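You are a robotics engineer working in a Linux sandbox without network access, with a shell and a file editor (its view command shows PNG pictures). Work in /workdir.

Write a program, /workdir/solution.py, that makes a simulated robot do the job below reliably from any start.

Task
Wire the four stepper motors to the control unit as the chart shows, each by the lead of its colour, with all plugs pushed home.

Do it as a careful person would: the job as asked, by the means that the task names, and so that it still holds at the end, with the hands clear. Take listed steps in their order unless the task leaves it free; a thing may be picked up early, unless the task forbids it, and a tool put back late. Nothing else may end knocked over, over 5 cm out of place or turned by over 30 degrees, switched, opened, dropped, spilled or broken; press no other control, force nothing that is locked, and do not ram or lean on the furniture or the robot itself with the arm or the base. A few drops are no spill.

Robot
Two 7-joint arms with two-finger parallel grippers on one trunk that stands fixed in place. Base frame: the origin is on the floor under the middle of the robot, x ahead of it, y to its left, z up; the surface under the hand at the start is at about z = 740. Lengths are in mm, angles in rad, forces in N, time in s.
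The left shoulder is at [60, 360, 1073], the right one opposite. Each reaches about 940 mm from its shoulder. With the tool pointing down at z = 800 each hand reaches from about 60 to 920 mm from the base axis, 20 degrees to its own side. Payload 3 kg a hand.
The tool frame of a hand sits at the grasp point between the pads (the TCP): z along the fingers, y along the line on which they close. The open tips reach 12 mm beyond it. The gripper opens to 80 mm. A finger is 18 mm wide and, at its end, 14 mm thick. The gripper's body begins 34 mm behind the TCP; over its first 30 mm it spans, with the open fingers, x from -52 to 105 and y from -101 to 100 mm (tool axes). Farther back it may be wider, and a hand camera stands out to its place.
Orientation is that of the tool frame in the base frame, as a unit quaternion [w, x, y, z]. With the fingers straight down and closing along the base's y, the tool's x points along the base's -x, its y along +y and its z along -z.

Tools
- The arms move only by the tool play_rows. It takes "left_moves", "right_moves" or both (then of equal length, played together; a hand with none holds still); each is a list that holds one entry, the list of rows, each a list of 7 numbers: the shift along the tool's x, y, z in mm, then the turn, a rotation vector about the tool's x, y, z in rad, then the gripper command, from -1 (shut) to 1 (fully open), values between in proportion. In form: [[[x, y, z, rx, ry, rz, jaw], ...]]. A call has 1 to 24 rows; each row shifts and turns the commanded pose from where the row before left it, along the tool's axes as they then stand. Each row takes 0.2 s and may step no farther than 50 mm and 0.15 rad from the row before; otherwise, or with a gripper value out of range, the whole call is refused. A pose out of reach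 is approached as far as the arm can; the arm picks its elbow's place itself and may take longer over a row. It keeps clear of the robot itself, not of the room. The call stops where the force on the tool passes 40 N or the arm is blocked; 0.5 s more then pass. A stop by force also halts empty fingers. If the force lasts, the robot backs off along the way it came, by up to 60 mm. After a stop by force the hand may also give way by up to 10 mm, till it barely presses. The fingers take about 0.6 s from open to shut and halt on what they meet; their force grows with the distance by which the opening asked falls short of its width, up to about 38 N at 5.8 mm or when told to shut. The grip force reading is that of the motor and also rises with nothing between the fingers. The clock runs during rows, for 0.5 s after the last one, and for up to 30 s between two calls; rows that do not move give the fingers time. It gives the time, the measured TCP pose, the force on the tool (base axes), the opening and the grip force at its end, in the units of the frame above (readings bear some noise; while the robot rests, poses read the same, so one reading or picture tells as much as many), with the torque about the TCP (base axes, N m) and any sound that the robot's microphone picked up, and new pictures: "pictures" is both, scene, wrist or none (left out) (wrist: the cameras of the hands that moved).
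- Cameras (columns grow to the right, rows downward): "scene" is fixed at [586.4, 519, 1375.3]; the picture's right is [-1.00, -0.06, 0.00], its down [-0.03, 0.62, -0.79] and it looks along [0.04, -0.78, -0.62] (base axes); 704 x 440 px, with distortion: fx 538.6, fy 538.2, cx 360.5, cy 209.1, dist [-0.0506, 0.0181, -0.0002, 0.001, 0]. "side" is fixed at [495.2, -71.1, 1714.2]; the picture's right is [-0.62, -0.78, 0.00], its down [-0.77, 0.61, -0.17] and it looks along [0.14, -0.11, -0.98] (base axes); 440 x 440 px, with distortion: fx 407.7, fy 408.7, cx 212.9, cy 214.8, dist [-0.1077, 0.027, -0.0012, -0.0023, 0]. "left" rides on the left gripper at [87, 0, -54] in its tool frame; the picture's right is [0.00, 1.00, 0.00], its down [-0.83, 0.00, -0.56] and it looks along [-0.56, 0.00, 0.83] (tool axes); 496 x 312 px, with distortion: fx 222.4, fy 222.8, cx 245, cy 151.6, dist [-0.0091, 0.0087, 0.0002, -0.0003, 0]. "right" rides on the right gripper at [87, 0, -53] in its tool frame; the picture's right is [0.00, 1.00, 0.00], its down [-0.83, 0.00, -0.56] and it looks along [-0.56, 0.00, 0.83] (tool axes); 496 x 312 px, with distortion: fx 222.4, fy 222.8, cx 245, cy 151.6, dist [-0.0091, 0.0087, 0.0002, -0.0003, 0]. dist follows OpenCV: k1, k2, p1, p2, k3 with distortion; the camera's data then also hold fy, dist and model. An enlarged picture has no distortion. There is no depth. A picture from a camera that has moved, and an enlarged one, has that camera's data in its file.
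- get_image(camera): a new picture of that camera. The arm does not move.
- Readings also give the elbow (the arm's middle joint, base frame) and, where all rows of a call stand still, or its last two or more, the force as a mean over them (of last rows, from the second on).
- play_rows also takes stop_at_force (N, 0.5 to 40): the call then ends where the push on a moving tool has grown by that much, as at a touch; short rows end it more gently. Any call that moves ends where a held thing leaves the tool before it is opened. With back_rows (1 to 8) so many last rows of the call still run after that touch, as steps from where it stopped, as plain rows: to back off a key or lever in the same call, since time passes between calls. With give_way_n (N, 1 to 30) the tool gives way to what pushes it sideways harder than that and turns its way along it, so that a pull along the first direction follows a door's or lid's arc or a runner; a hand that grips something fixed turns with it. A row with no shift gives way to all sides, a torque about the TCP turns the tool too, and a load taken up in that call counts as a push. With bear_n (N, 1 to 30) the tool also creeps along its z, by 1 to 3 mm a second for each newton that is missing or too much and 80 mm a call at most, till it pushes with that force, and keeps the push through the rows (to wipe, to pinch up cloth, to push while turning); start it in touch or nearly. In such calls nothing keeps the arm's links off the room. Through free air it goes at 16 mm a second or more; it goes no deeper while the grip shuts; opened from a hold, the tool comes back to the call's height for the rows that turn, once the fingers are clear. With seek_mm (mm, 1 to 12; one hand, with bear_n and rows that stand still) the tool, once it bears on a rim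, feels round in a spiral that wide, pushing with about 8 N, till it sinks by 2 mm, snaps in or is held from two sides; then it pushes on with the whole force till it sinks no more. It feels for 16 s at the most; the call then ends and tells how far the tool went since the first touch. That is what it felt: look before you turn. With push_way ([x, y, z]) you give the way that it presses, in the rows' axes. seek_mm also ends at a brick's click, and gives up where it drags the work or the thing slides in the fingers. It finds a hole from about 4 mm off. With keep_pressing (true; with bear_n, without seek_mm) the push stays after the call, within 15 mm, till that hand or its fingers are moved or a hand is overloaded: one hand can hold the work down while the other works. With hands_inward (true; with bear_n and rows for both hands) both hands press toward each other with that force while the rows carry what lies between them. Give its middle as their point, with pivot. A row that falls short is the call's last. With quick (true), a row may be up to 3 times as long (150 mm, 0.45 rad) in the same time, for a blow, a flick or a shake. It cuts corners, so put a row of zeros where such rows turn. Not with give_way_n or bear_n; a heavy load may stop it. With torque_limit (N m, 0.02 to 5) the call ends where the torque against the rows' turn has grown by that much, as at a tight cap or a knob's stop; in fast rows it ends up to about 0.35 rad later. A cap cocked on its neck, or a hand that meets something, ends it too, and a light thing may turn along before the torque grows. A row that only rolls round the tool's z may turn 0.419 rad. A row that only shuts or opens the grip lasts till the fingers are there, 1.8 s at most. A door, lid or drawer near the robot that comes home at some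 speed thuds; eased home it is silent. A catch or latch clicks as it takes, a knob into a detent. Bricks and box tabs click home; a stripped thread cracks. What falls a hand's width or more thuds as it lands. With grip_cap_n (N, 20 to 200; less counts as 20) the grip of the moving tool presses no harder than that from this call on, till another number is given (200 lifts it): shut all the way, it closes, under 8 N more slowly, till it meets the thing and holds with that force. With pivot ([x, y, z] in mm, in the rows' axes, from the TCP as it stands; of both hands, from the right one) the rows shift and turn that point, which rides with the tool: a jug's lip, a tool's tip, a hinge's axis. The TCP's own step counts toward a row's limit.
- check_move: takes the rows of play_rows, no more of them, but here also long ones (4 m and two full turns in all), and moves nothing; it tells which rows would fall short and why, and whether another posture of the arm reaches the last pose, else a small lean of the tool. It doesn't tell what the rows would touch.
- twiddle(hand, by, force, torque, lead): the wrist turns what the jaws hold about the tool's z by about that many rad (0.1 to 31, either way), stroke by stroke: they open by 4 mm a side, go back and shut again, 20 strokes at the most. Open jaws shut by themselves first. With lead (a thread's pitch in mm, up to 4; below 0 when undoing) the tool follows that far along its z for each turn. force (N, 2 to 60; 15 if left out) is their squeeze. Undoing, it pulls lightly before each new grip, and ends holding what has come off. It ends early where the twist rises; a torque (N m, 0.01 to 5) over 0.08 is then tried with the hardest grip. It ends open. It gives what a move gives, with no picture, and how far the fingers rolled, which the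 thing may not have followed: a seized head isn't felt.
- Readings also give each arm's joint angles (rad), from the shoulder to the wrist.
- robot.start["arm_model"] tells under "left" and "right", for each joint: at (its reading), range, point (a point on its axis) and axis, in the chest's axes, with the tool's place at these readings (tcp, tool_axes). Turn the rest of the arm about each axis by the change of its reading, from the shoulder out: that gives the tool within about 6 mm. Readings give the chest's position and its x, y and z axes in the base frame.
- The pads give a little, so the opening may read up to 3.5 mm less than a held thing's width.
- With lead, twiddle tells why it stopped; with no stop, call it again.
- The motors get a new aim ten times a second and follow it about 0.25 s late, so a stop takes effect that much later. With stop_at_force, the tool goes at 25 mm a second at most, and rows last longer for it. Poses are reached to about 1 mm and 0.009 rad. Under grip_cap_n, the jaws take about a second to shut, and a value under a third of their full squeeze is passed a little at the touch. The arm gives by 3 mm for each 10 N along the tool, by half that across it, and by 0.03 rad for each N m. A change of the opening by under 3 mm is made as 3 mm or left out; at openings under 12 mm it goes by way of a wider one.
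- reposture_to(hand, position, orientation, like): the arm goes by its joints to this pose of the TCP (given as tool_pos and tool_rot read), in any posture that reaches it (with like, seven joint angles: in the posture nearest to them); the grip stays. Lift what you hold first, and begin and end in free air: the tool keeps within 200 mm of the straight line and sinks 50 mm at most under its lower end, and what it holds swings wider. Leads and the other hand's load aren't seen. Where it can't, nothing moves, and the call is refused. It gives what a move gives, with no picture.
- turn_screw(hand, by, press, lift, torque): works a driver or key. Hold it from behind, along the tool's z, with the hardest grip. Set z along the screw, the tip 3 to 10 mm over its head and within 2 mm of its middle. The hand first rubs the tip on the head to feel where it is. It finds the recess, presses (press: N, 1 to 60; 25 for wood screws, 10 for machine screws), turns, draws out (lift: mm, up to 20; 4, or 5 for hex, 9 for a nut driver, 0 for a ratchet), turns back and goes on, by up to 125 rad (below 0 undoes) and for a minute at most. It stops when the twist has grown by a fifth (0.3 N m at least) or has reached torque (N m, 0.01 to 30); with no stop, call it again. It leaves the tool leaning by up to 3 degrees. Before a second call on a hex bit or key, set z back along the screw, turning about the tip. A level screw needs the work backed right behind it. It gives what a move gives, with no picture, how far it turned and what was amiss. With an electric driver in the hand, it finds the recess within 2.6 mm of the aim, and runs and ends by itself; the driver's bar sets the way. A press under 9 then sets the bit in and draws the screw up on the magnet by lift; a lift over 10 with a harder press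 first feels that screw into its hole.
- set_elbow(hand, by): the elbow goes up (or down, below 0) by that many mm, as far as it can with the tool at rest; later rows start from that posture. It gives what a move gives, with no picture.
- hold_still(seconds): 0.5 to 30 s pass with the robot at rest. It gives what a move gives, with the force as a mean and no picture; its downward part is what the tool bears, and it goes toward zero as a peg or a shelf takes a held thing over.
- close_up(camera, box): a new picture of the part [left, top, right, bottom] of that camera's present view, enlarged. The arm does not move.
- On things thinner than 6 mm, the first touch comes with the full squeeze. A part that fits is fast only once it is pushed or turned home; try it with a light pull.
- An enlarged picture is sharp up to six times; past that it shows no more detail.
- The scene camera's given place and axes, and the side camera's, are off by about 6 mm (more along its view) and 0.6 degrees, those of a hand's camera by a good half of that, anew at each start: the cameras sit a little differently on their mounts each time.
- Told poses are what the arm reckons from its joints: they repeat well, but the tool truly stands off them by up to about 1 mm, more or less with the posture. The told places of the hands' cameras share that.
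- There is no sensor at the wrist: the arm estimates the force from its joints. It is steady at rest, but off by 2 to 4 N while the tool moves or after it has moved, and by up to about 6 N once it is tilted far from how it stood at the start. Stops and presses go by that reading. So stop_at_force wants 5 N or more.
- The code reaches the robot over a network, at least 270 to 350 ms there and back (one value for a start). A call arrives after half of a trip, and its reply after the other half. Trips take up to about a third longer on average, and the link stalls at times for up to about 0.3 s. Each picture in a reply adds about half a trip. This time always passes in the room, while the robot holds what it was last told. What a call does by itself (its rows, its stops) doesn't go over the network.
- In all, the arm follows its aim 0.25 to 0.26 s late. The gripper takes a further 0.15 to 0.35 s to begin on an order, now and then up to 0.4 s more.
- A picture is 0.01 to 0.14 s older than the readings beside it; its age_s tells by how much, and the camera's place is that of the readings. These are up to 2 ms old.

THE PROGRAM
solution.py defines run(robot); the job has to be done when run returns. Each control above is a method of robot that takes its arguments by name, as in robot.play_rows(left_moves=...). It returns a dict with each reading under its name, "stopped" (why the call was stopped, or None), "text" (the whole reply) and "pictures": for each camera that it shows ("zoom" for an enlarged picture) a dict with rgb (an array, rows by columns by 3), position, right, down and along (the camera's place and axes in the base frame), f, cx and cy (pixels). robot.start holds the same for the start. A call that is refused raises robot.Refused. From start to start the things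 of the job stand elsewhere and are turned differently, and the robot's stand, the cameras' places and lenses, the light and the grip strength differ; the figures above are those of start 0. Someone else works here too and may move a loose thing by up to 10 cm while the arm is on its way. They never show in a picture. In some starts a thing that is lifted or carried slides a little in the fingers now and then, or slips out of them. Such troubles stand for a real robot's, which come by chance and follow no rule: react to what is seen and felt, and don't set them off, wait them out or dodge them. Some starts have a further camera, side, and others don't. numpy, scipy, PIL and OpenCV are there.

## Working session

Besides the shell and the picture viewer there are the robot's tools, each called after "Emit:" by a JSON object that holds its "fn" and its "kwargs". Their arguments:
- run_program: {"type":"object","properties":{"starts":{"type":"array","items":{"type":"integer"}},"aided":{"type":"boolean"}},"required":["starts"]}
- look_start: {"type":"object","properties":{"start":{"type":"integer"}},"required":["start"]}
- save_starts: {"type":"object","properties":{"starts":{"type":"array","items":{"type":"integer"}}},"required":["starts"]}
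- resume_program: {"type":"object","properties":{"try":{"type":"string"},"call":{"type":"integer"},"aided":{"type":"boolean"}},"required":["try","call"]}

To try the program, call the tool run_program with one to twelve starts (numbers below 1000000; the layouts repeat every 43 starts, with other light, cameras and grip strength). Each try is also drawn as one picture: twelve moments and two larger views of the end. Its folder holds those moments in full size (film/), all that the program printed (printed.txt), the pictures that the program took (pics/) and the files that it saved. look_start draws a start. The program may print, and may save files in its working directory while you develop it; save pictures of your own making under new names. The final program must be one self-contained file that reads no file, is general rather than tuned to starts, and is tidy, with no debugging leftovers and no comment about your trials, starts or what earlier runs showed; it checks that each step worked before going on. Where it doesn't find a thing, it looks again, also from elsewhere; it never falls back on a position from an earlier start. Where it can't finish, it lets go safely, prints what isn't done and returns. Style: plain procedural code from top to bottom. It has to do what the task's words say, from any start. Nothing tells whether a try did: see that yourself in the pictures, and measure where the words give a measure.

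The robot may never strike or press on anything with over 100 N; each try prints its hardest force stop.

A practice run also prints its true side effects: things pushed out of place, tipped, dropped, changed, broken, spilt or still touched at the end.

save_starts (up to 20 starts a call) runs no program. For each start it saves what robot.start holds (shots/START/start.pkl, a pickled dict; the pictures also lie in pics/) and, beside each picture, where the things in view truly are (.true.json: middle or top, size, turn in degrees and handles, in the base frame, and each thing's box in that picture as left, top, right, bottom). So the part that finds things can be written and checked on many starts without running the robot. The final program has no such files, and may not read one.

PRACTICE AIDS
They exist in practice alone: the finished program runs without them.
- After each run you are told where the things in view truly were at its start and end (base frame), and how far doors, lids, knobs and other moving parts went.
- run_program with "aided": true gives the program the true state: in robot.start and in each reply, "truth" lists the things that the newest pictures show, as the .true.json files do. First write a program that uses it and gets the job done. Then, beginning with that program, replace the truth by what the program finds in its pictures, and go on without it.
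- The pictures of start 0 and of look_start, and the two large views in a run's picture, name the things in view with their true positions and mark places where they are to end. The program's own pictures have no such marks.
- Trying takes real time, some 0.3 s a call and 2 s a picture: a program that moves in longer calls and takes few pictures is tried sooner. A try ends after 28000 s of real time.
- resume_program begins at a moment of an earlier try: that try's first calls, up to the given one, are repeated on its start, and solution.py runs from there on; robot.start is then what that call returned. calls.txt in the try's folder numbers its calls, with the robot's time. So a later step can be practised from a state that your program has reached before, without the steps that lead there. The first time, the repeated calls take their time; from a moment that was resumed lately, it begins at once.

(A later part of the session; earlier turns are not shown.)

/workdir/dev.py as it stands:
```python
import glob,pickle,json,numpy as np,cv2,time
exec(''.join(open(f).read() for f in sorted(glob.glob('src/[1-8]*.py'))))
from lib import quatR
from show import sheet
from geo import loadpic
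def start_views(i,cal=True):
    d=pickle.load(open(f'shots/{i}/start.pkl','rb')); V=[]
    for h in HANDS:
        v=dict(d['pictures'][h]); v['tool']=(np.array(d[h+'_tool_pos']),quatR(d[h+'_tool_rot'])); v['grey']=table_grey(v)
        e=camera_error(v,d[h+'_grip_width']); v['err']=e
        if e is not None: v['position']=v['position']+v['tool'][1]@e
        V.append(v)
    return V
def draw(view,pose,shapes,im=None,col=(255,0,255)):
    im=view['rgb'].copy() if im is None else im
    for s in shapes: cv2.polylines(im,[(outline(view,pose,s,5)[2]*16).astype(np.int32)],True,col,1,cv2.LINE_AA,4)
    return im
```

View /workdir/runs/011_start1/film.png

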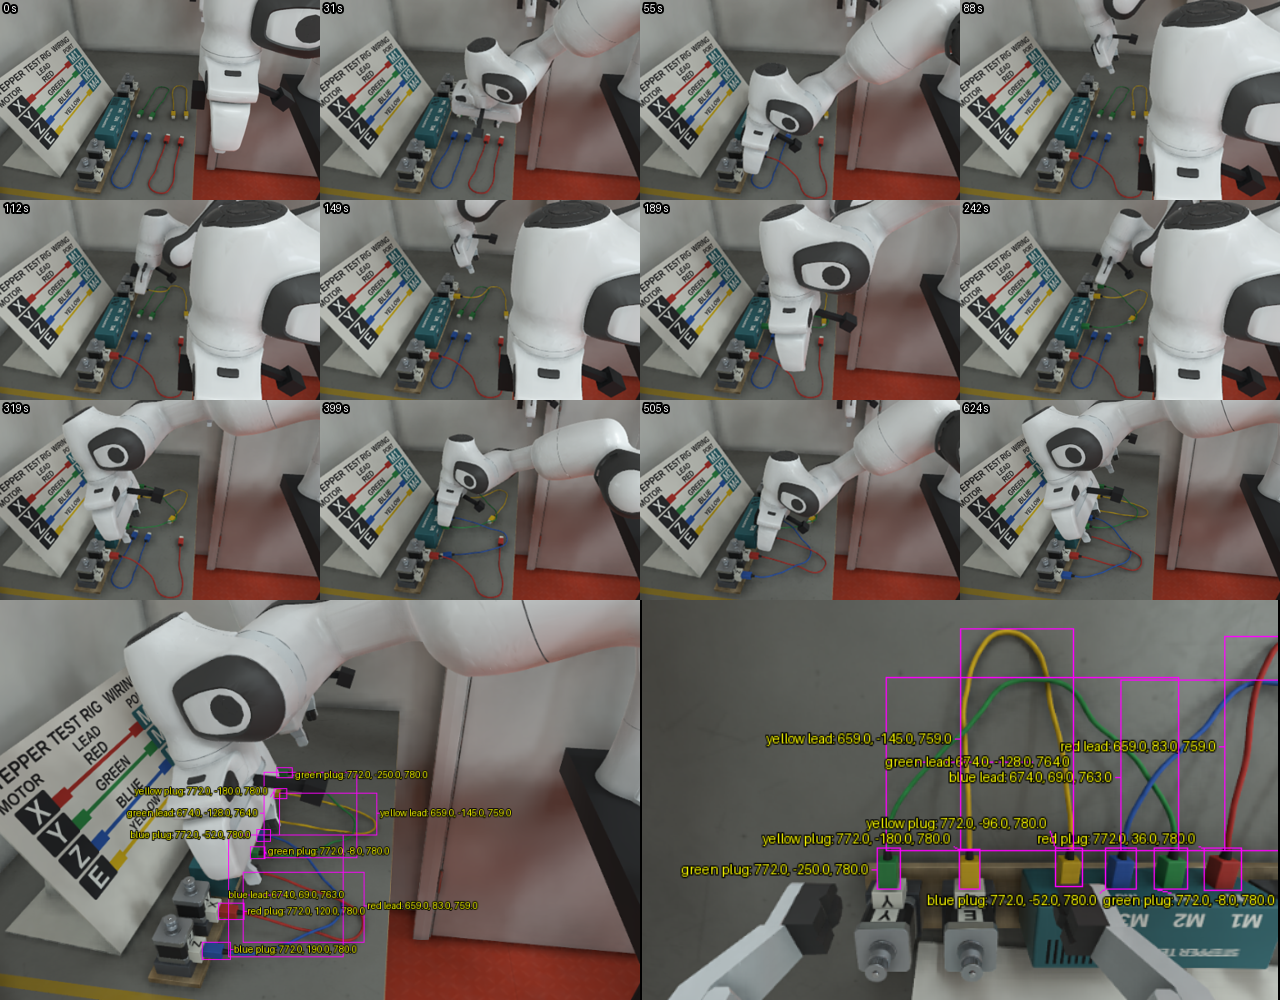

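```bash
cd /workdir && cp -r src src_v2 && grep -v elbow runs/011_start1/log.txt | cut -c1-170
```

```text
== 0 t 12.8
   grip red X (-149 19 6|-96 0 -0) 10.0 0.0
   grip yellow E (-156 -86 6|95 1 -1) 10.0 0.1
DO plug red X left 10.0
  see ['1.00 1.00', '0.51 0.45'] (-148 17 4|-97 -1 0)
  grasp 0.2 (-147 32 12|-97 -12 -0)
  down [-0.6  0.8  0.5] [ 0.7 -1.3 -0.1] 
  shut 15.0 50.0
  held [-12.1  -0.   10.6] [ 0.1 11.5 -0.7] 0.81 1.0
  socket [-0.5  0.6 -2. ] 1.0
  held [-12.3  -0.1  10.7] [-0.2 11.2 -1.2] 0.86 0.28
  enter [-14.1   0.5  -0.1] True -7.7 [-1.9 -2.2  0.4]
  push 4.0 True True [ 1.2 -0.  -0.6] [-12.8   1.2   1.1]
  seated [ 1.6  0.1 -0.4] (2 151 38|-0 -1 -0) 1.0
== 1 t 76.0 X
   grip yellow E (-155 -86 5|95 0 -1) 10.0 0.1
DO plug yellow E right 10.1
  see ['1.00 1.00', '0.27 0.65'] (-155 -87 4|95 -0 0)
  grasp 0.0 (-154 -102 12|95 -11 0)
  down [0.  0.4 0.3] [0.7 0.5 0.2] 
  shut 15.0 50.0
  held [-13.5   0.2  10.6] [-0.1 10.8  0.4] 0.82 1.0
  socket [ 0.2  0.2 -1.8] 1.0
  held [-13.9   0.2  10.5] [0.1 7.8 0.4] 0.91 1.0
  enter [-13.4  -0.2   0.1] True -7.9 [-1.2 -0.6 -1.1]
  push 4.0 True True [ 1.2  0.3 -0.7] [-14.3  -0.3   1.5]
  seated [ 1.4  0.3 -0.7] (3 -150 38|-0 -1 -1) 1.0
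== 2 t 137.4 X E
   grip green Y (-34 -80 6|77 2 3) 12.0 inf
   grip blue Z (-42 14 6|-97 1 -0) 12.0 inf
   grip green M2 (-79 -71 6|79 0 -1) 16.0 3.3
   grip blue M3 (-87 20 6|-97 1 0) 16.0 10.6
DO plug green M2 right 19.3
  see ['1.00 1.00', '0.63 0.19'] (-78 -71 4|79 -1 1)
  grasp 4.5 (-82 -86 14|68 -12 -4)
  down [-0.1  0.   0.6] [ 0.2 -1.   0.2] 
  shut 15.0 49.8
  held [-13.2   0.   12.3] [ 0.2 12.  -0.3] 0.82 1.0
  socket [ 0.5  0.2 -1.8] 1.0
  held [-13.4  -0.   12.4] [ 0.2 11.9 -0.1] 0.77 1.0
  enter [-14.   -0.5  -0.1] True -7.9 [-3.6 -0.2 -0.4]
  push 4.0 True True [ 0.6  0.3 -0.8] [-13.8  -0.9   1.3]
  seated [ 0.6  0.5 -0.6] (2 23 38|0 0 0) 1.0
== 3 t 194.8 X E M2
   grip green Y (-11 -82 6|2 -3 4) 0.0 2.7
DO plug green Y right 2.7
  see ['1.00 1.00', '0.53 0.28'] (-9 -82 4|3 -0 0)
  grasp 4.1 (-26 -83 13|3 -24 0)
  down [ 0.6  0.4 -0.3] [-0.5 -0.4 -0.2] 
  shut 15.0 50.3
  held [-11.9   0.   14.7] [-0.1 24.6  0. ] 0.83 0.0
  socket [ 0.5  0.5 -2. ] 0.54
  held [-12.   -0.   14.7] [-0.1 24.4 -0.1] 0.86 0.0
  socket [ 0.8  0.5 -1.9] 1.0
  held [-11.9  -0.   14.7] [-0.2 24.5 -0.1] 0.82 0.0
  enter [-13.6   0.5   0. ] True -7.6 [-3.5 -0.5 -3.1]
  push 4.0 True True [ 1.  -0.4 -0.4] [-12.2  -1.8  -0.6]
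  seated [ 1.1  0.3 -0.5] (3 -219 38|0 0 0) 1.0
== 4 t 251.4 X E M2 Y
   grip blue Z (-42 14 6|-98 -1 -0) 12.0 inf
   grip blue M3 (-87 20 6|-97 1 1) 16.0 10.5
   drag blue Z (-42 14 6|-98 -1 -0) 26.0 25.1 32 ([32, 80, 0], '(-67 88 6|-66 -1 -0)')
DO plug blue M3 left 26.5
  see ['1.00 1.00', '0.63 0.16'] (-86 19 4|-97 -0 -0)
== 5 t 281.4 X E M2 Y
   grip blue Z (-42 14 6|-98 -1 0) 12.0 inf
   grip blue M3 (-87 20 6|-97 0 1) 16.0 18.5
   drag blue Z (-42 14 6|-98 -1 0) 26.0 25.3 32 ([32, 80, 0], '(-67 88 6|-66 -1 0)')
   drag blue M3 (-87 20 6|-97 0 1) 30.0 11.6 32 ([32, 60, 0], '(-105 75 6|-65 0 1)')
DO plug blue M3 left 34.5
  see ['1.00 1.00', '0.65 0.17'] (-86 19 4|-97 -0 -0)
== 6 t 309.1 X E M2 Y
   grip blue Z (-42 14 6|-98 -1 -1) 12.0 inf
   grip blue M3 (-87 20 6|-97 1 1) 16.0 26.4
   drag blue Z (-42 14 6|-98 -1 -1) 26.0 25.0 32 ([32, 80, 0], '(-67 88 6|-66 -1 -1)')
   drag blue M3 (-87 20 6|-97 1 1) 30.0 11.9 32 ([32, 60, 0], '(-105 75 6|-65 1 1)')
DO drag blue M3 left 41.9
  down [-0.1 -0.2  0.8] [ 0.2 -0.7  4.3] 
  pinch 2.6
  dragged 2.6 [ 0.9  0.5 -0.4] None
== 7 t 349.7 X E M2 Y
   grip blue Z (-46 110 6|-60 2 1) 12.0 20.9
   grip blue M3 (-98 81 6|-57 5 6) 16.0 2.7
DO plug blue M3 left 18.7
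  see ['1.00 1.00', '0.45 0.68'] (-96 79 4|-61 -1 -1)
  grasp 4.0 (-105 94 12|-49 -18 -0)
  down [-0.1 -0.4  0.2] [-1.   0.3  1. ] 
  shut 15.0 50.3
  held [-12.    0.2  11.9] [ 0.2 12.9 -0. ] 0.79 0.94
  socket [ 0.8  0.7 -2. ] 1.0
  held [-11.9   0.1  11.9] [ 0.1 12.9 -0.4] 0.87 1.0
  enter [-13.7   0.2  -0.5] False -9.9 [1.5 0.1 0.5]
  seek [-5.2 -0.1 -0.2] .0, 1073.1]
chest axes: [[1.0, 0.0, 0.0], [0.0, 1.0, 0.0], [0.0, 0.0, 1.0]]
stopped in row 2 (left hand): it sank and bears again, or is held from two sides; the commanded pose is now the measured one
  push 4.0 True True [-0.  -0.1 -0.1] [-18.6   8.    6.4]
  seated [ 0.3  0.  -0.1] (2 -21 38|1 1 0) 1.0
== 8 t 415.9 X E M2 Y M3
   grip blue Z (-27 117 7|16 -1 -2) 0.0 8.3
   drag blue Z (-27 117 7|16 -1 -2) 6.0 5.2 4 ([0, 60, 0], '(-84 100 7|16 -1 -2)')
DO plug blue Z left 8.3
  see ['1.00 1.00', '0.50 0.50'] (-25 118 4|16 -1 -0)
  grasp 14.3 (-41 115 14|17 -18 -4)
  down [ 0.   0.3 -0.2] [ 0.1 -0.5  1.3] 
  shut 15.0 49.8
  held [-13.1   0.3  13.8] [ 2.1 17.3 -0.3] 0.84 0.0
  socket [ 0.1  0.5 -2. ] 0.77
  held [-13.2   0.3  13.9] [ 2.  17.2 -0.2] 0.91 0.0
  enter [-13.3  -0.3   0.3] True -8.4 [-1.   0.4 -0.1]
  push 4.0 True True [-0.   0.1 -0.2] [-14.7   3.2   4.3]
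  seated [ 0.7  0.1 -0.4] (2 221 38|-0 1 0) 1.0
== 9 t 470.5 X E M2 Y M3 Z
   grip red M1 (-171 34 6|-79 -0 -2) 45.0 7.0
   grip yellow M4 (-147 -60 5|69 0 -1) 45.0 14.8
   drag red M1 (-171 34 6|-79 -0 -2) 51.0 2.9 12 ([0, 0, -20], '(-191 30 6|-79 -0 -2)')
   drag yellow M4 (-147 -60 5|69 0 -1) 51.0 3.2 10 ([0, 0, -40], '(-110 -74 5|69 0 -1)')
DO plug red M1 left 52.0
  see ['1.00 1.00', '0.57 0.19'] (-171 33 4|-79 -1 -0)
  grasp 5.9 (-174 48 12|-79 -12 -0)
  down [-0.1 -0.1  0.2] [ 2.4 -0.4  0.5] 
  shut 15.0 50.0
  held [-12.    0.1  10. ] [ 0.4 12.  -0.5] 0.83 1.0
  socket [ 0.7  0.9 -2.1] 1.0
  held [-12.2  -0.   10.1] [ 0.4 11.9 -1. ] 0.88 1.0
  enter [-14.1  -0.4   0.3] True -8.4 [-3.2  0.5  0.3]
  push 4.0 True True [ 0.2 -0.5 -0.4] [-15.    2.5   5.7]
  seated [ 0.2 -0.1 -0.2] (2 67 38|-0 1 -0) 1.0
== 10 t 529.4 X E M2 Y M3 Z M1
   grip yellow M4 (-148 -60 6|70 -1 1) 45.0 13.0
   drag yellow M4 (-148 -60 6|70 -1 1) 51.0 3.2 10 ([0, 0, -40], '(-110 -74 6|70 -1 1)')
DO drag yellow M4 right 54.2
  down [0.4 0.4 1.1] [-0.7  0.5 -0.4] 
  pinch 1.9
  dragged 1.9 [ 0.  -0.6 -0.2] None
== 11 t 567.5 X E M2 Y M3 Z M1
   grip yellow M4 (-132 -68 6|82 0 2) 45.0 5.4
DO plug yellow M4 right 50.4
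  see ['1.00 1.00', '0.60 0.14'] (-132 -68 5|82 -0 0)
  grasp 4.5 (-134 -83 12|82 -11 0)
  down [0.1 0.  0.4] [-0.5 -0.1  0. ] 
  shut 15.0 49.8
  held [-13.7   0.1  11.1] [ 0.1 11.3  0.3] 0.84 1.0
  socket [ 0.7  0.4 -1.9] 0.98
  held [-13.9   0.2  11.3] [ 0.  11.2  0.5] 0.89 1.0
  enter [-13.4   0.5  -0. ] True -8.0 [-3.7 -2.   0.1]
  push 4.0 True True [ 0.5  0.2 -0.7] [-17.7  -4.8   4. ]
  seated [ 0.2  0.3 -0. ] (2 -65 38|-0 0 -0) 1.0
== 12 t 622.5 X E M2 Y M3 Z M1 M4
```

```bash
cd /workdir && grep -v elbow runs/011_start13/log.txt | cut -c1-170
```

```text
== 0 t 11.0
   grip red X (-121 29 7|-84 -0 2) 10.0 0.2
   grip yellow E (-150 -84 6|112 1 -2) 10.0 0.2
DO plug yellow E right 10.2
  see ['1.00 1.00', '0.52 0.45'] (-149 -85 5|113 -0 0)
  grasp 0.3 (-143 -99 13|113 -11 0)
  down [ 0.5  0.4 -0. ] [-0.7 -1.3 -1.2] 
  shut 15.1 46.1
  held [-14.2  -0.   10.2] [ 0.4 11.   0.2] 0.85 1.0
  socket [ 0.2 -1.2 -1.1] 1.0
  held [-14.2   0.   10.3] [ 0.3 11.   0.5] 0.88 1.0
  enter [-13.5  -0.2   0. ] True -7.9 [-2.2 -1.3 -2.7]
  push 4.0 True True [ 1.   0.3 -0.7] [-14.3  -2.    0.6]
  seated [ 1.1  0.5 -0.7] (2 -151 38|-0 0 0) 1.0
== 1 t 69.0 E
   grip red X (-120 29 6|-84 0 1) 10.0 0.1
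DO plug red X left 10.1
  see ['1.00 1.00', '0.51 0.45'] (-118 27 5|-84 -1 0)
  grasp 0.2 (-120 42 13|-84 -12 -0)
  down [ 0.2 -0.5 -0.1] [-0.6 -1.5  3.4] 
  shut 15.1 45.9
  held [-12.6   0.2  10. ] [ 0.4 12.   0.6] 0.81 1.0
  socket [-1.1 -0.9 -0.9] 1.0
  held [-12.7   0.1  10.1] [ 0.4 12.   0. ] 0.91 1.0
  enter [-12.3  -0.2   0. ] True -7.4 [-4.3  0.1  1.7]
  push 4.0 True True [ 0.2 -0.  -0.3] [-18.4   2.4   5.1]
  seated [ 0.6  0.1 -0.5] (1 149 39|0 -0 -0) 1.0
== 2 t 124.2 E X
   grip green Y (-13 -39 7|68 -1 -10) 12.0 inf
   grip blue Z (-29 46 7|-80 -0 -1) 12.0 inf
   grip green M2 (-60 -20 8|87 2 -13) 16.0 inf
   grip blue M3 (-74 39 7|-77 5 -2) 16.0 6.1
DO plug blue M3 left 22.1
  see ['1.00 1.00', '0.69 0.19'] (-72 37 5|-80 -0 -0)
  grasp 8.3 (-78 54 16|-59 -24 4)
  down [0.2 0.2 0.7] [0.4 0.4 2.2] 
  shut 15.1 45.9
  held [-12.5   0.2  17.2] [-0.1 24.   0.7] 0.84 0.0
  socket [ 0.2 -0.9 -1. ] 0.71
  held [-12.4   0.2  17.1] [-0.1 23.8  0.5] 0.88 0.0
  enter [-13.5  -0.3   0.6] True -8.0 [-6.4 -0.4  0.4]
  push 4.0 True True [-0.4 -0.  -0.8] [-18.8   4.9   3.2]
  seated [-0.5  0.  -0.1] (1 -23 39|0 -2 0) 1.0
== 3 t 180.5 E X M3
   grip blue Z (-12 49 7|-8 -4 -2) 0.0 4.7
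DO plug blue Z left 4.7
  see ['1.00 1.00', '0.53 0.31'] (-10 49 6|-7 0 -0)
  grasp 5.7 (-28 51 15|-9 -24 4)
  down [ 0.3 -0.6 -0.2] [-0.4 -0.1  1.1] stopped in row 6 (left hand): the force on the tool changed 
  shut 15.1 46.3
  held [-12.5   0.1  15.3] [ 2.1 23.9 -0.6] 0.85 0.0
  socket [-1.  -0.8 -1.1] 0.71
  held [-12.6   0.1  15.3] [ 1.9 23.7 -0.5] 0.87 0.0
  enter [-13.4   0.1  -0.1] True -8.5 [-2.8 -0.8  2.6]
  push 4.0 True True [-0.6 -0.3 -0.1] [-20.8   1.2   5.7]
  seated [-0.3 -0.1 -0.1] (-0 219 39|0 -0 -0) 1.0
== 4 t 233.3 E X M3 Z
   grip green Y (-14 -39 8|69 -2 -9) 12.0 inf
   grip green M2 (-61 -20 9|90 -4 -12) 16.0 inf
   grip red M1 (-131 47 7|-63 0 -2) 45.0 15.8
   drag green Y (-14 -39 8|69 -2 -9) 26.0 15.3 36 ([-32, 100, 0], '(-88 -103 8|37 -2 -9)')
   drag green M2 (-61 -20 9|90 -4 -12) 30.0 14.4 24 ([-32, 100, 0], '(-106 -107 9|58 -4 -12)')
DO drag green Y right 41.3
  cable not seen
== 5 t 255.3 E X M3 Z
   grip green Y (-14 -39 8|69 -2 -10) 12.0 inf
   grip green M2 (-60 -20 7|86 4 -12) 16.0 10.5
   drag green Y (-14 -39 8|69 -2 -10) 26.0 14.5 34 ([-32, 100, 0], '(-87 -104 8|37 -2 -10)')
DO plug green M2 right 26.5
  see ['0.66 0.10', '1.00 1.00'] (-59 -22 7|88 -0 90)
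== 6 t 279.1 E X M3 Z
   grip green Y (-13 -39 7|68 -1 -9) 12.0 inf
   grip green M2 (-60 -20 8|87 3 -13) 16.0 inf
   grip red M1 (-131 47 7|-60 7 3) 45.0 12.6
   drag green Y (-13 -39 7|68 -1 -9) 26.0 14.9 40 ([-32, 120, 0], '(-105 -114 7|36 -1 -9)')
   drag green M2 (-60 -20 8|87 3 -13) 30.0 12.8 24 ([-32, 80, 0], '(-99 -88 8|55 3 -13)')
DO drag green Y right 40.9
  cable not seen
== 7 t 302.9 E X M3 Z
   grip green Y (-13 -39 8|68 -2 -9) 12.0 inf
   grip green M2 (-60 -20 7|86 4 -13) 16.0 18.4
   drag green Y (-13 -39 8|68 -2 -9) 26.0 13.4 34 ([-32, 100, 0], '(-88 -103 8|36 -2 -9)')
   drag green M2 (-60 -20 7|86 4 -13) 30.0 12.8 24 ([-32, 80, 0], '(-100 -88 7|54 4 -13)')
DO plug green M2 right 34.4
  see ['0.66 0.13', '1.00 1.00'] (-59 -22 7|88 -1 91)
== 8 t 327.0 E X M3 Z
   grip green Y (-15 -39 9|72 -6 -7) 12.0 inf
   grip green M2 (-60 -20 8|89 -1 -14) 16.0 inf
   grip red M1 (-131 47 7|-63 0 -3) 45.0 14.6
   drag green Y (-15 -39 9|72 -6 -7) 26.0 15.2 38 ([-32, 120, 0], '(-101 -120 9|40 -6 -7)')
   drag green M2 (-60 -20 8|89 -1 -14) 30.0 14.8 26 ([-32, 80, 0], '(-97 -89 8|57 -1 -14)')
DO drag green Y right 41.2
  cable not seen
== 9 t 350.2 E X M3 Z
   grip green Y (-15 -39 9|72 -5 -6) 12.0 inf
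   grip green M2 (-60 -20 7|86 4 -14) 16.0 26.4
   drag green Y (-15 -39 9|72 -5 -6) 26.0 16.1 34 ([-32, 120, 0], '(-101 -120 9|40 -5 -6)')
   drag green M2 (-60 -20 7|86 4 -14) 30.0 13.1 26 ([-32, 80, 0], '(-100 -87 7|54 4 -14)')
DO drag green Y right 42.1
  cable not seen
== 10 t 374.2 E X M3 Z
   grip green Y (-13 -39 8|68 -1 -11) 12.0 inf
   grip green M2 (-60 -20 8|86 3 -14) 16.0 26.6
   drag green Y (-13 -39 8|68 -1 -11) 26.0 17.2 40 ([-32, 100, 0], '(-89 -102 8|36 -1 -11)')
   drag green M2 (-60 -20 8|86 3 -14) 30.0 12.7 24 ([-32, 80, 0], '(-100 -88 8|54 3 -14)')
DO plug green M2 right 42.6
  see ['0.66 0.13', '1.00 1.00'] (-59 -21 7|88 -1 91)
== 11 t 397.5 E X M3 Z
   grip green Y (-13 -39 7|68 -1 -9) 12.0 inf
   grip green M2 (-60 -20 7|87 3 -13) 16.0 34.2
   grip red M1 (-131 47 7|-63 1 -2) 45.0 15.3
   drag green Y (-13 -39 7|68 -1 -9) 26.0 17.5 38 ([-32, 100, 0], '(-88 -103 7|36 -1 -9)')
   drag green M2 (-60 -20 7|87 3 -13) 30.0 12.7 24 ([-32, 80, 0], '(-100 -88 7|55 3 -13)')
DO drag green M2 right 42.7
  down [-0.2 -0.7  0.4] [-0.4 -0.8 -0.6] 
  pinch 2.4
  dragged 2.4 [-0.3  0.7 -0.2] None
== 12 t 434.6 E X M3 Z
   grip green Y (-67 -127 8|56 7 -5) 12.0 62.3
   grip red M1 (-131 47 7|-63 1 -2) 45.0 15.3
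   grip yellow M4 (-184 -50 7|78 -2 1) 45.0 0.1
   drag green Y (-67 -127 8|56 7 -5) 26.0 13.3 12 ([0, 20, 60], '(-128 -110 8|56 7 -5)')
   drag green M2 (-82 -144 17|60 0 -0) 30.0 10.5 12 ([0, 0, 60], '(-133 -114 17|60 0 -0)')
DO drag green Y right 39.3
  down [0.3 0.  5. ] [0.  0.1 0.5] stopped in row 3 (right hand): the force on the tool changed
  pinch 0.0
== 13 t 480.1 E X M3 Z
   grip green Y (-38 -158 4|10 -2 5) 12.0 53.0
   grip green M2 (-57 -131 7|46 2 -5) 16.0 50.0
   grip red M1 (-142 64 21|-62 4 2) 45.0 17.5
   grip yellow M4 (-184 -45 3|80 5 19) 45.0 2.8
   drag green Y (-38 -158 4|10 -2 5) 26.0 4.5 12 ([0, 40, -60], '(-67 -224 4|10 -2 5)')
   drag green M2 (-57 -131 7|46 2 -5) 30.0 5.9 12 ([0, 0, 60], '(-100 -89 7|46 2 -5)')
DO drag green Y right 30.5
  down [-25.7 118.2 105.7] [-0.1 -0.6 -0.6] stopped in row 3 (right hand): the arm was blocked; the comm
  pinch 0.0
== 14 t 516.8 E X M3 Z
   grip red M1 (-129 48 7|-58 12 4) 45.0 34.0
   grip yellow M4 (-182 -45 5|80 -0 -1) 45.0 0.1
DO plug yellow M4 right 45.1
  see ['1.00 1.00', '0.69 0.28'] (-182 -45 5|80 -0 -0)
  grasp 0.0 (-184 -60 13|80 -11 0)
  down [-19.8  79.7  84. ] [-1.1 -0.9 -1. ] stopped in row 21 (right hand): the arm was blocked (upper a
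  shut 21.6 0.0
== 15 t 551.8 E X M3 Z
   grip red M1 (-132 50 10|-58 9 6) 45.0 12.0
   grip yellow M4 (-190 -19 31|87 -13 -18) 45.0 3.4
DO plug yellow M4 right 48.4
  see ['0.54 0.20', '0.44 0.61'] (-189 -21 31|87 -19 81)
== 16 t 570.4 E X M3 Z
   grip red M1 (-131 49 10|-59 8 5) 45.0 12.2
   grip yellow M4 (-189 -23 28|86 -12 -19) 45.0 13.2
   drag red M1 (-131 49 10|-59 8 5) 51.0 3.3 8 ([0, 20, 40], '(-107 87 10|-59 8 5)')
   drag yellow M4 (-189 -23 28|86 -12 -19) 51.0 5.9 10 ([0, 20, -80], '(-110 -48 28|86 -12 -19)')
DO drag red M1 right 54.3
  down [-0.1  0.1  0.3] [ 0.5 -0.6 -0.9] 
  pinch 0.0
== 17 t 609.8 E X M3 Z
   grip green Y (-43 -156 6|11 -2 8) 12.0 60.1
   grip green M2 (-59 -132 5|46 4 -0) 16.0 56.9
   grip red M1 (-131 47 7|-60 7 3) 45.0 11.9
   grip yellow M4 (-184 -45 7|80 -3 1) 45.0 7.4
   drag green Y (-43 -156 6|11 -2 8) 26.0 7.1 10 ([0, 40, -60], '(-71 -223 6|11 -2 8)')
   drag green M2 (-59 -132 5|46 4 -0) 30.0 6.9 12 ([0, 0, 60], '(-102 -90 5|46 4 -0)')
DO drag green Y right 33.1
  down [ 0.1 -0.5 -0.6] [ 0.  -0.1 -0.2] 
  pinch 2.4
  dragged 2.4 [-0.4  1.2  1.1] None
== 18 t 654.8 E X M3 Z
   grip green Y (-72 -214 5|16 -3 2) 12.0 42.1
   grip green M2 (-67 -180 5|44 4 0) 16.0 22.7
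   drag green Y (-72 -214 5|16 -3 2) 26.0 11.0 10 ([-40, 60, 0], '(-127 -198 5|-24 -3 2)')
   drag green M2 (-67 -180 5|44 4 0) 30.0 13.8 12 ([0, 0, 80], '(-123 -122 5|44 4 0)')
DO drag green Y right 37.0
  down [-0.4  0.1  0.7] [ 0.2 -0.7  0.6] 
  pinch 3.0
  dragged 3.0 [18.4  3.   2.9] None
== 19 t 692.6 E X M3 Z
   grip green Y (-90 -215 5|-21 -0 -2) 12.0 33.5
   grip green M2 (-90 -192 5|-3 -3 -2) 16.0 41.4
   grip red M1 (-131 47 7|-60 6 3) 45.0 14.4
   grip yellow M4 (-151 26 7|70 -2 0) 45.0 0.0
   drag green Y (-90 -215 5|-21 -0 -2) 26.0 15.4 10 ([0, 0, -40], '(-105 -253 5|-21 -0 -2)')
   drag green M2 (-90 -192 5|-3 -3 -2) 30.0 18.6 10 ([0, 20, 80], '(-105 -111 5|-3 -3 -2)')
DO drag green Y right 41.4
  down [ 0.  -0.2 -0.1] [-0.7 -0.1  0.4] 
  pinch 4.3
  dragged 5.1 [27.5 13.5  4.1] None
```

```bash
cd /workdir && python3 t4.py 011 13:0 13:4 13:12 13:13 13:14 13:17 && grep -n -B6 -A6 "blocked" runs/011_start13/log.txt | cut -c1-200; grep -n "blocked" runs/011_start13/calls.txt | cut -c1-400 | head
```

```text
233-   grip red M1 (-142 64 21|-62 4 2) 45.0 17.5
234-   grip yellow M4 (-184 -45 3|80 5 19) 45.0 2.8
235-   drag green Y (-38 -158 4|10 -2 5) 26.0 4.5 12 ([0, 40, -60], '(-67 -224 4|10 -2 5)')
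236-   drag green M2 (-57 -131 7|46 2 -5) 30.0 5.9 12 ([0, 0, 60], '(-100 -89 7|46 2 -5)')
237-DO drag green Y right 30.5
238-  elbow right [ 316. -430. 1263.] -159
239:  down [-25.7 118.2 105.7] [-0.1 -0.6 -0.6] stopped in row 3 (right hand): the arm was blocked; the comm
240-  pinch 0.0
241-  elbow left [  97.  354. 1397.] -7
242-  elbow right [ 343. -439. 1216.] -199
243-  elbow left [ 100.  353. 1397.] -7
244-  elbow right [ 345. -439. 1211.] -205
245-  elbow left [ 105.  353. 1396.] -6
--
248-   grip red M1 (-129 48 7|-58 12 4) 45.0 34.0
249-   grip yellow M4 (-182 -45 5|80 -0 -1) 45.0 0.1
250-DO plug yellow M4 right 45.1
251-  elbow right [ 367. -444. 1146.] -236
252-  see ['1.00 1.00', '0.69 0.28'] (-182 -45 5|80 -0 -0)
253-  grasp 0.0 (-184 -60 13|80 -11 0)
254:  down [-19.8  79.7  84. ] [-1.1 -0.9 -1. ] stopped in row 21 (right hand): the arm was blocked (upper a
255-  shut 21.6 0.0
256-  elbow left [ 107.  355. 1396.] -5
257-  elbow right [ 376. -441. 1077.] -243
258-  elbow left [ 118.  352. 1394.] -5
259-  elbow right [ 376. -443. 1067.] -244
260-  elbow left [ 139.  353. 1390.] 0
```

View /workdir/tmp/a.png

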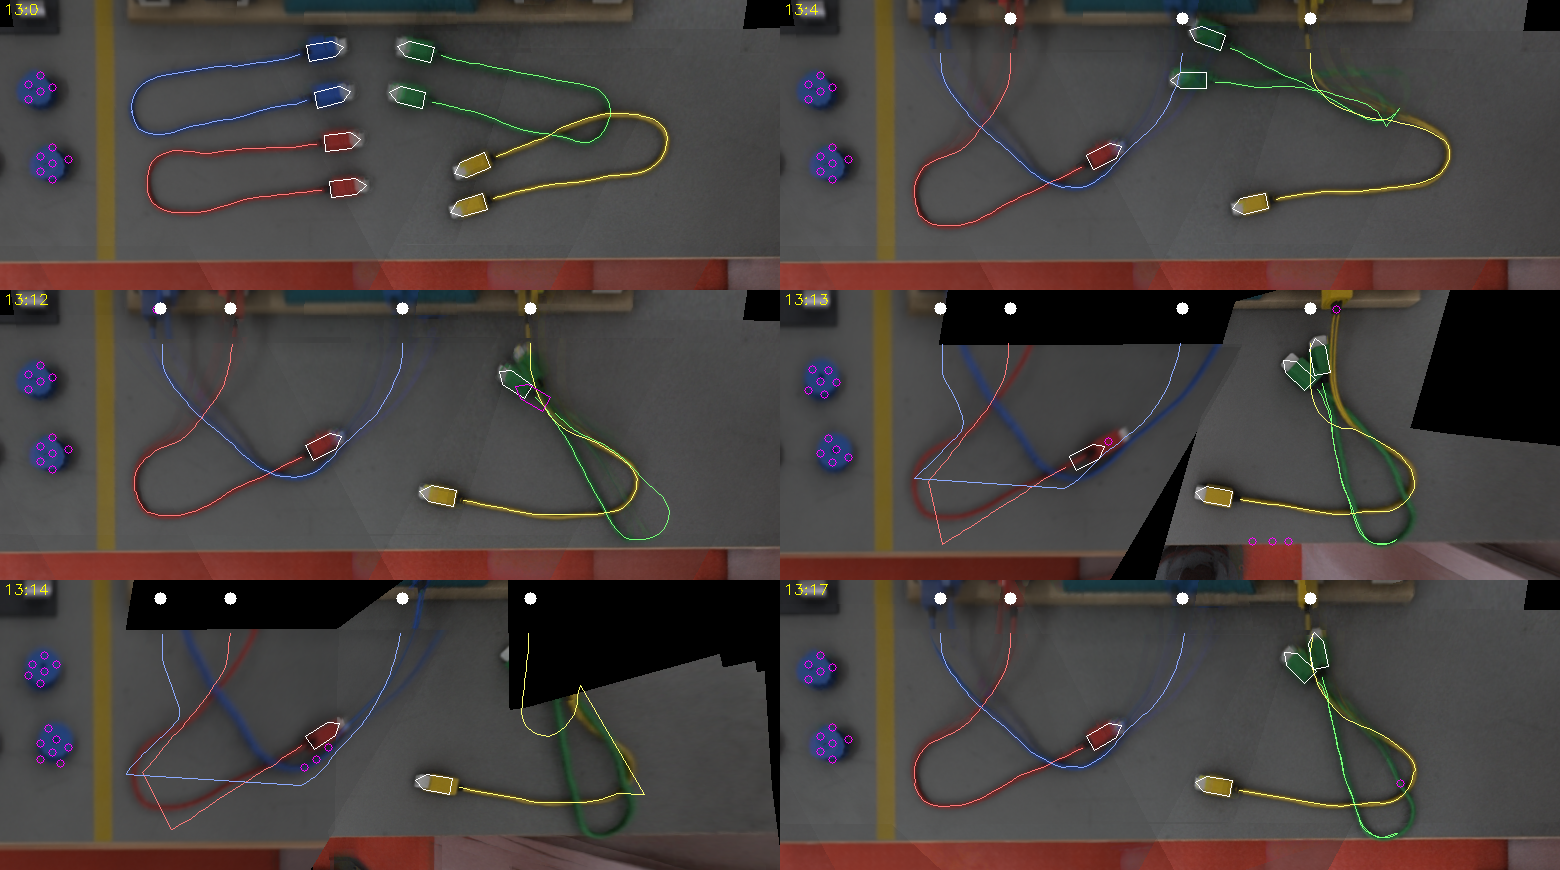

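```bash
cd /workdir && sed -n 205,290p runs/011_start13/log.txt | grep -v "grip \|drag " | cut -c1-150; for s in 1 2 8 10 20; do echo $s; grep elbow runs/011_start$s/log.txt | awk '{print $NF}' | sort -n | sed -n '1p;$p' | tr '\n' ' '; done; head -c 1500 runs/011_start13/calls.txt; ls runs/011_start13 | head -40
```

```text
  down [-0.2 -0.7  0.4] [-0.4 -0.8 -0.6] 
  pinch 2.4
  dragged 2.4 [-0.3  0.7 -0.2] None
  elbow left [ 224.  341. 1355.] 18
  elbow right [ 234. -278. 1337.] 4
  elbow left [ 263.  286. 1318.] 32
  elbow right [ 213. -330. 1360.] 10
  elbow left [ 338.  301. 1235.] 27
  elbow right [ 323. -290. 1254.] 8
== 12 t 434.6 E X M3 Z
  elbow right [ 296. -374. 1298.] -68
  down [0.3 0.  5. ] [0.  0.1 0.5] stopped in row 3 (right hand): the force on the tool changed
  pinch 0.0
  elbow left [ 141.  354. 1389.] 0
  elbow right [ 297. -431. 1286.] -137
  elbow left [ 141.  354. 1389.] 0
  elbow right [ 301. -427. 1283.] -139
  elbow left [ 143.  353. 1389.] 0
  elbow right [ 308. -429. 1275.] -149
== 13 t 480.1 E X M3 Z
  elbow right [ 316. -430. 1263.] -159
  down [-25.7 118.2 105.7] [-0.1 -0.6 -0.6] stopped in row 3 (right hand): the arm was blocked; the comm
  pinch 0.0
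  elbow left [  97.  354. 1397.] -7
  elbow right [ 343. -439. 1216.] -199
  elbow left [ 100.  353. 1397.] -7
  elbow right [ 345. -439. 1211.] -205
  elbow left [ 105.  353. 1396.] -6
  elbow right [ 354. -440. 1190.] -217
== 14 t 516.8 E X M3 Z
DO plug yellow M4 right 45.1
  elbow right [ 367. -444. 1146.] -236
  see ['1.00 1.00', '0.69 0.28'] (-182 -45 5|80 -0 -0)
  grasp 0.0 (-184 -60 13|80 -11 0)
  down [-19.8  79.7  84. ] [-1.1 -0.9 -1. ] stopped in row 21 (right hand): the arm was blocked (upper a
  shut 21.6 0.0
  elbow left [ 107.  355. 1396.] -5
  elbow right [ 376. -441. 1077.] -243
  elbow left [ 118.  352. 1394.] -5
  elbow right [ 376. -443. 1067.] -244
  elbow left [ 139.  353. 1390.] 0
  elbow right [ 376. -442. 1075.] -243
== 15 t 551.8 E X M3 Z
DO plug yellow M4 right 48.4
  elbow right [ 376. -442. 1081.] -243
  see ['0.54 0.20', '0.44 0.61'] (-189 -21 31|87 -19 81)
  elbow left [ 107.  355. 1396.] -5
  elbow right [ 376. -442. 1081.] -243
  elbow left [ 118.  352. 1394.] -5
  elbow right [ 376. -442. 1081.] -243
  elbow left [ 139.  353. 1390.] 0
  elbow right [ 376. -442. 1081.] -243
== 16 t 570.4 E X M3 Z
  elbow right [ 376. -442. 1082.] -243
  down [-0.1  0.1  0.3] [ 0.5 -0.6 -0.9] 
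  pinch 0.0
  elbow left [ 207.  346. 1364.] 15
  elbow right [ 347. -450. 1200.] -211
  elbow left [ 263.  289. 1319.] 34
  elbow right [ 215. -342. 1360.] -3
  elbow left [ 339.  302. 1233.] 29
  elbow right [ 325. -307. 1256.] -8
== 17 t 609.8 E X M3 Z
1
-87 82 2
-87 75 8
-68 81 10
-67 63 20
-73 70 1 1.6 s play_rows
2 1.9 s get_image
3 2.4 s get_image
4 5.1 s play_rows
5 5.4 s get_image
6 5.8 s get_image
7 8.1 s play_rows
8 8.4 s get_image
9 8.9 s get_image
10 11.0 s play_rows
11 11.3 s get_image
12 11.7 s get_image
13 22.6 s play_rows
14 27.5 s play_rows
15 28.8 s set_elbow
16 30.1 s play_rows
17 30.5 s close_up
18 32.9 s play_rows
19 34.5 s play_rows
20 36.3 s play_rows
21 37.9 s play_rows
22 40.3 s play_rows
23 40.6 s close_up
24 45.0 s play_rows
25 46.1 s set_elbow
26 48.3 s play_rows
27 48.6 s close_up
28 50.8 s play_rows
29 52.7 s play_rows
30 55.3 s play_rows
31 56.7 s play_rows
32 58.5 s play_rows
33 60.3 s play_rows
34 60.6 s close_up
35 63.1 s play_rows
36 63.4 s get_image
37 63.9 s get_image
38 66.2 s play_rows
39 66.5 s get_image
40 66.9 s get_image
41 69.0 s play_rows
42 69.3 s get_image
43 69.7 s get_image
44 79.5 s play_rows
45 83.4 s play_rows
46 84.7 s set_elbow
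47 86.1 s play_rows
48 86.4 s close_up
49 88.9 s play_rows
50 90.5 s play_rows
51 92.4 s play_rows
52 94.0 s play_rows
53 96.4 s play_rows
54 96.7 s close_up
55 100.3 s play_rows
56 102.5 s play_rows
57 102.8 s close_up
58 105.0 s play_rows
59 107.0 s play_rows
60 109.5 s play_rows
61 111.1 s play_rows
62 113.1 s play_rows
63 114.9 s play_rows
64 115.2 s close_up
65 118.5 s play_rows
66 118.9 s get_image
67 119.3 s get_image
68 121.4 s play_rows
69 121.7 s get_image
70 122.2 s get_image
71 124.2 s play_rows
72 124.5 s get_image
73 125.0 s get_image
74 136.0 s play_rows
75 139.4 s play_rows
76 14calls.txt
film
film.png
log.txt
pics
printed.txt
s00.pkl
s01.pkl
s02.pkl
s03.pkl
s04.pkl
s05.pkl
s06.pkl
s07.pkl
s08.pkl
s09.pkl
s10.pkl
s11.pkl
s12.pkl
s13.pkl
s14.pkl
s15.pkl
s16.pkl
s17.pkl
s18.pkl
s19.pkl
solution.py
```

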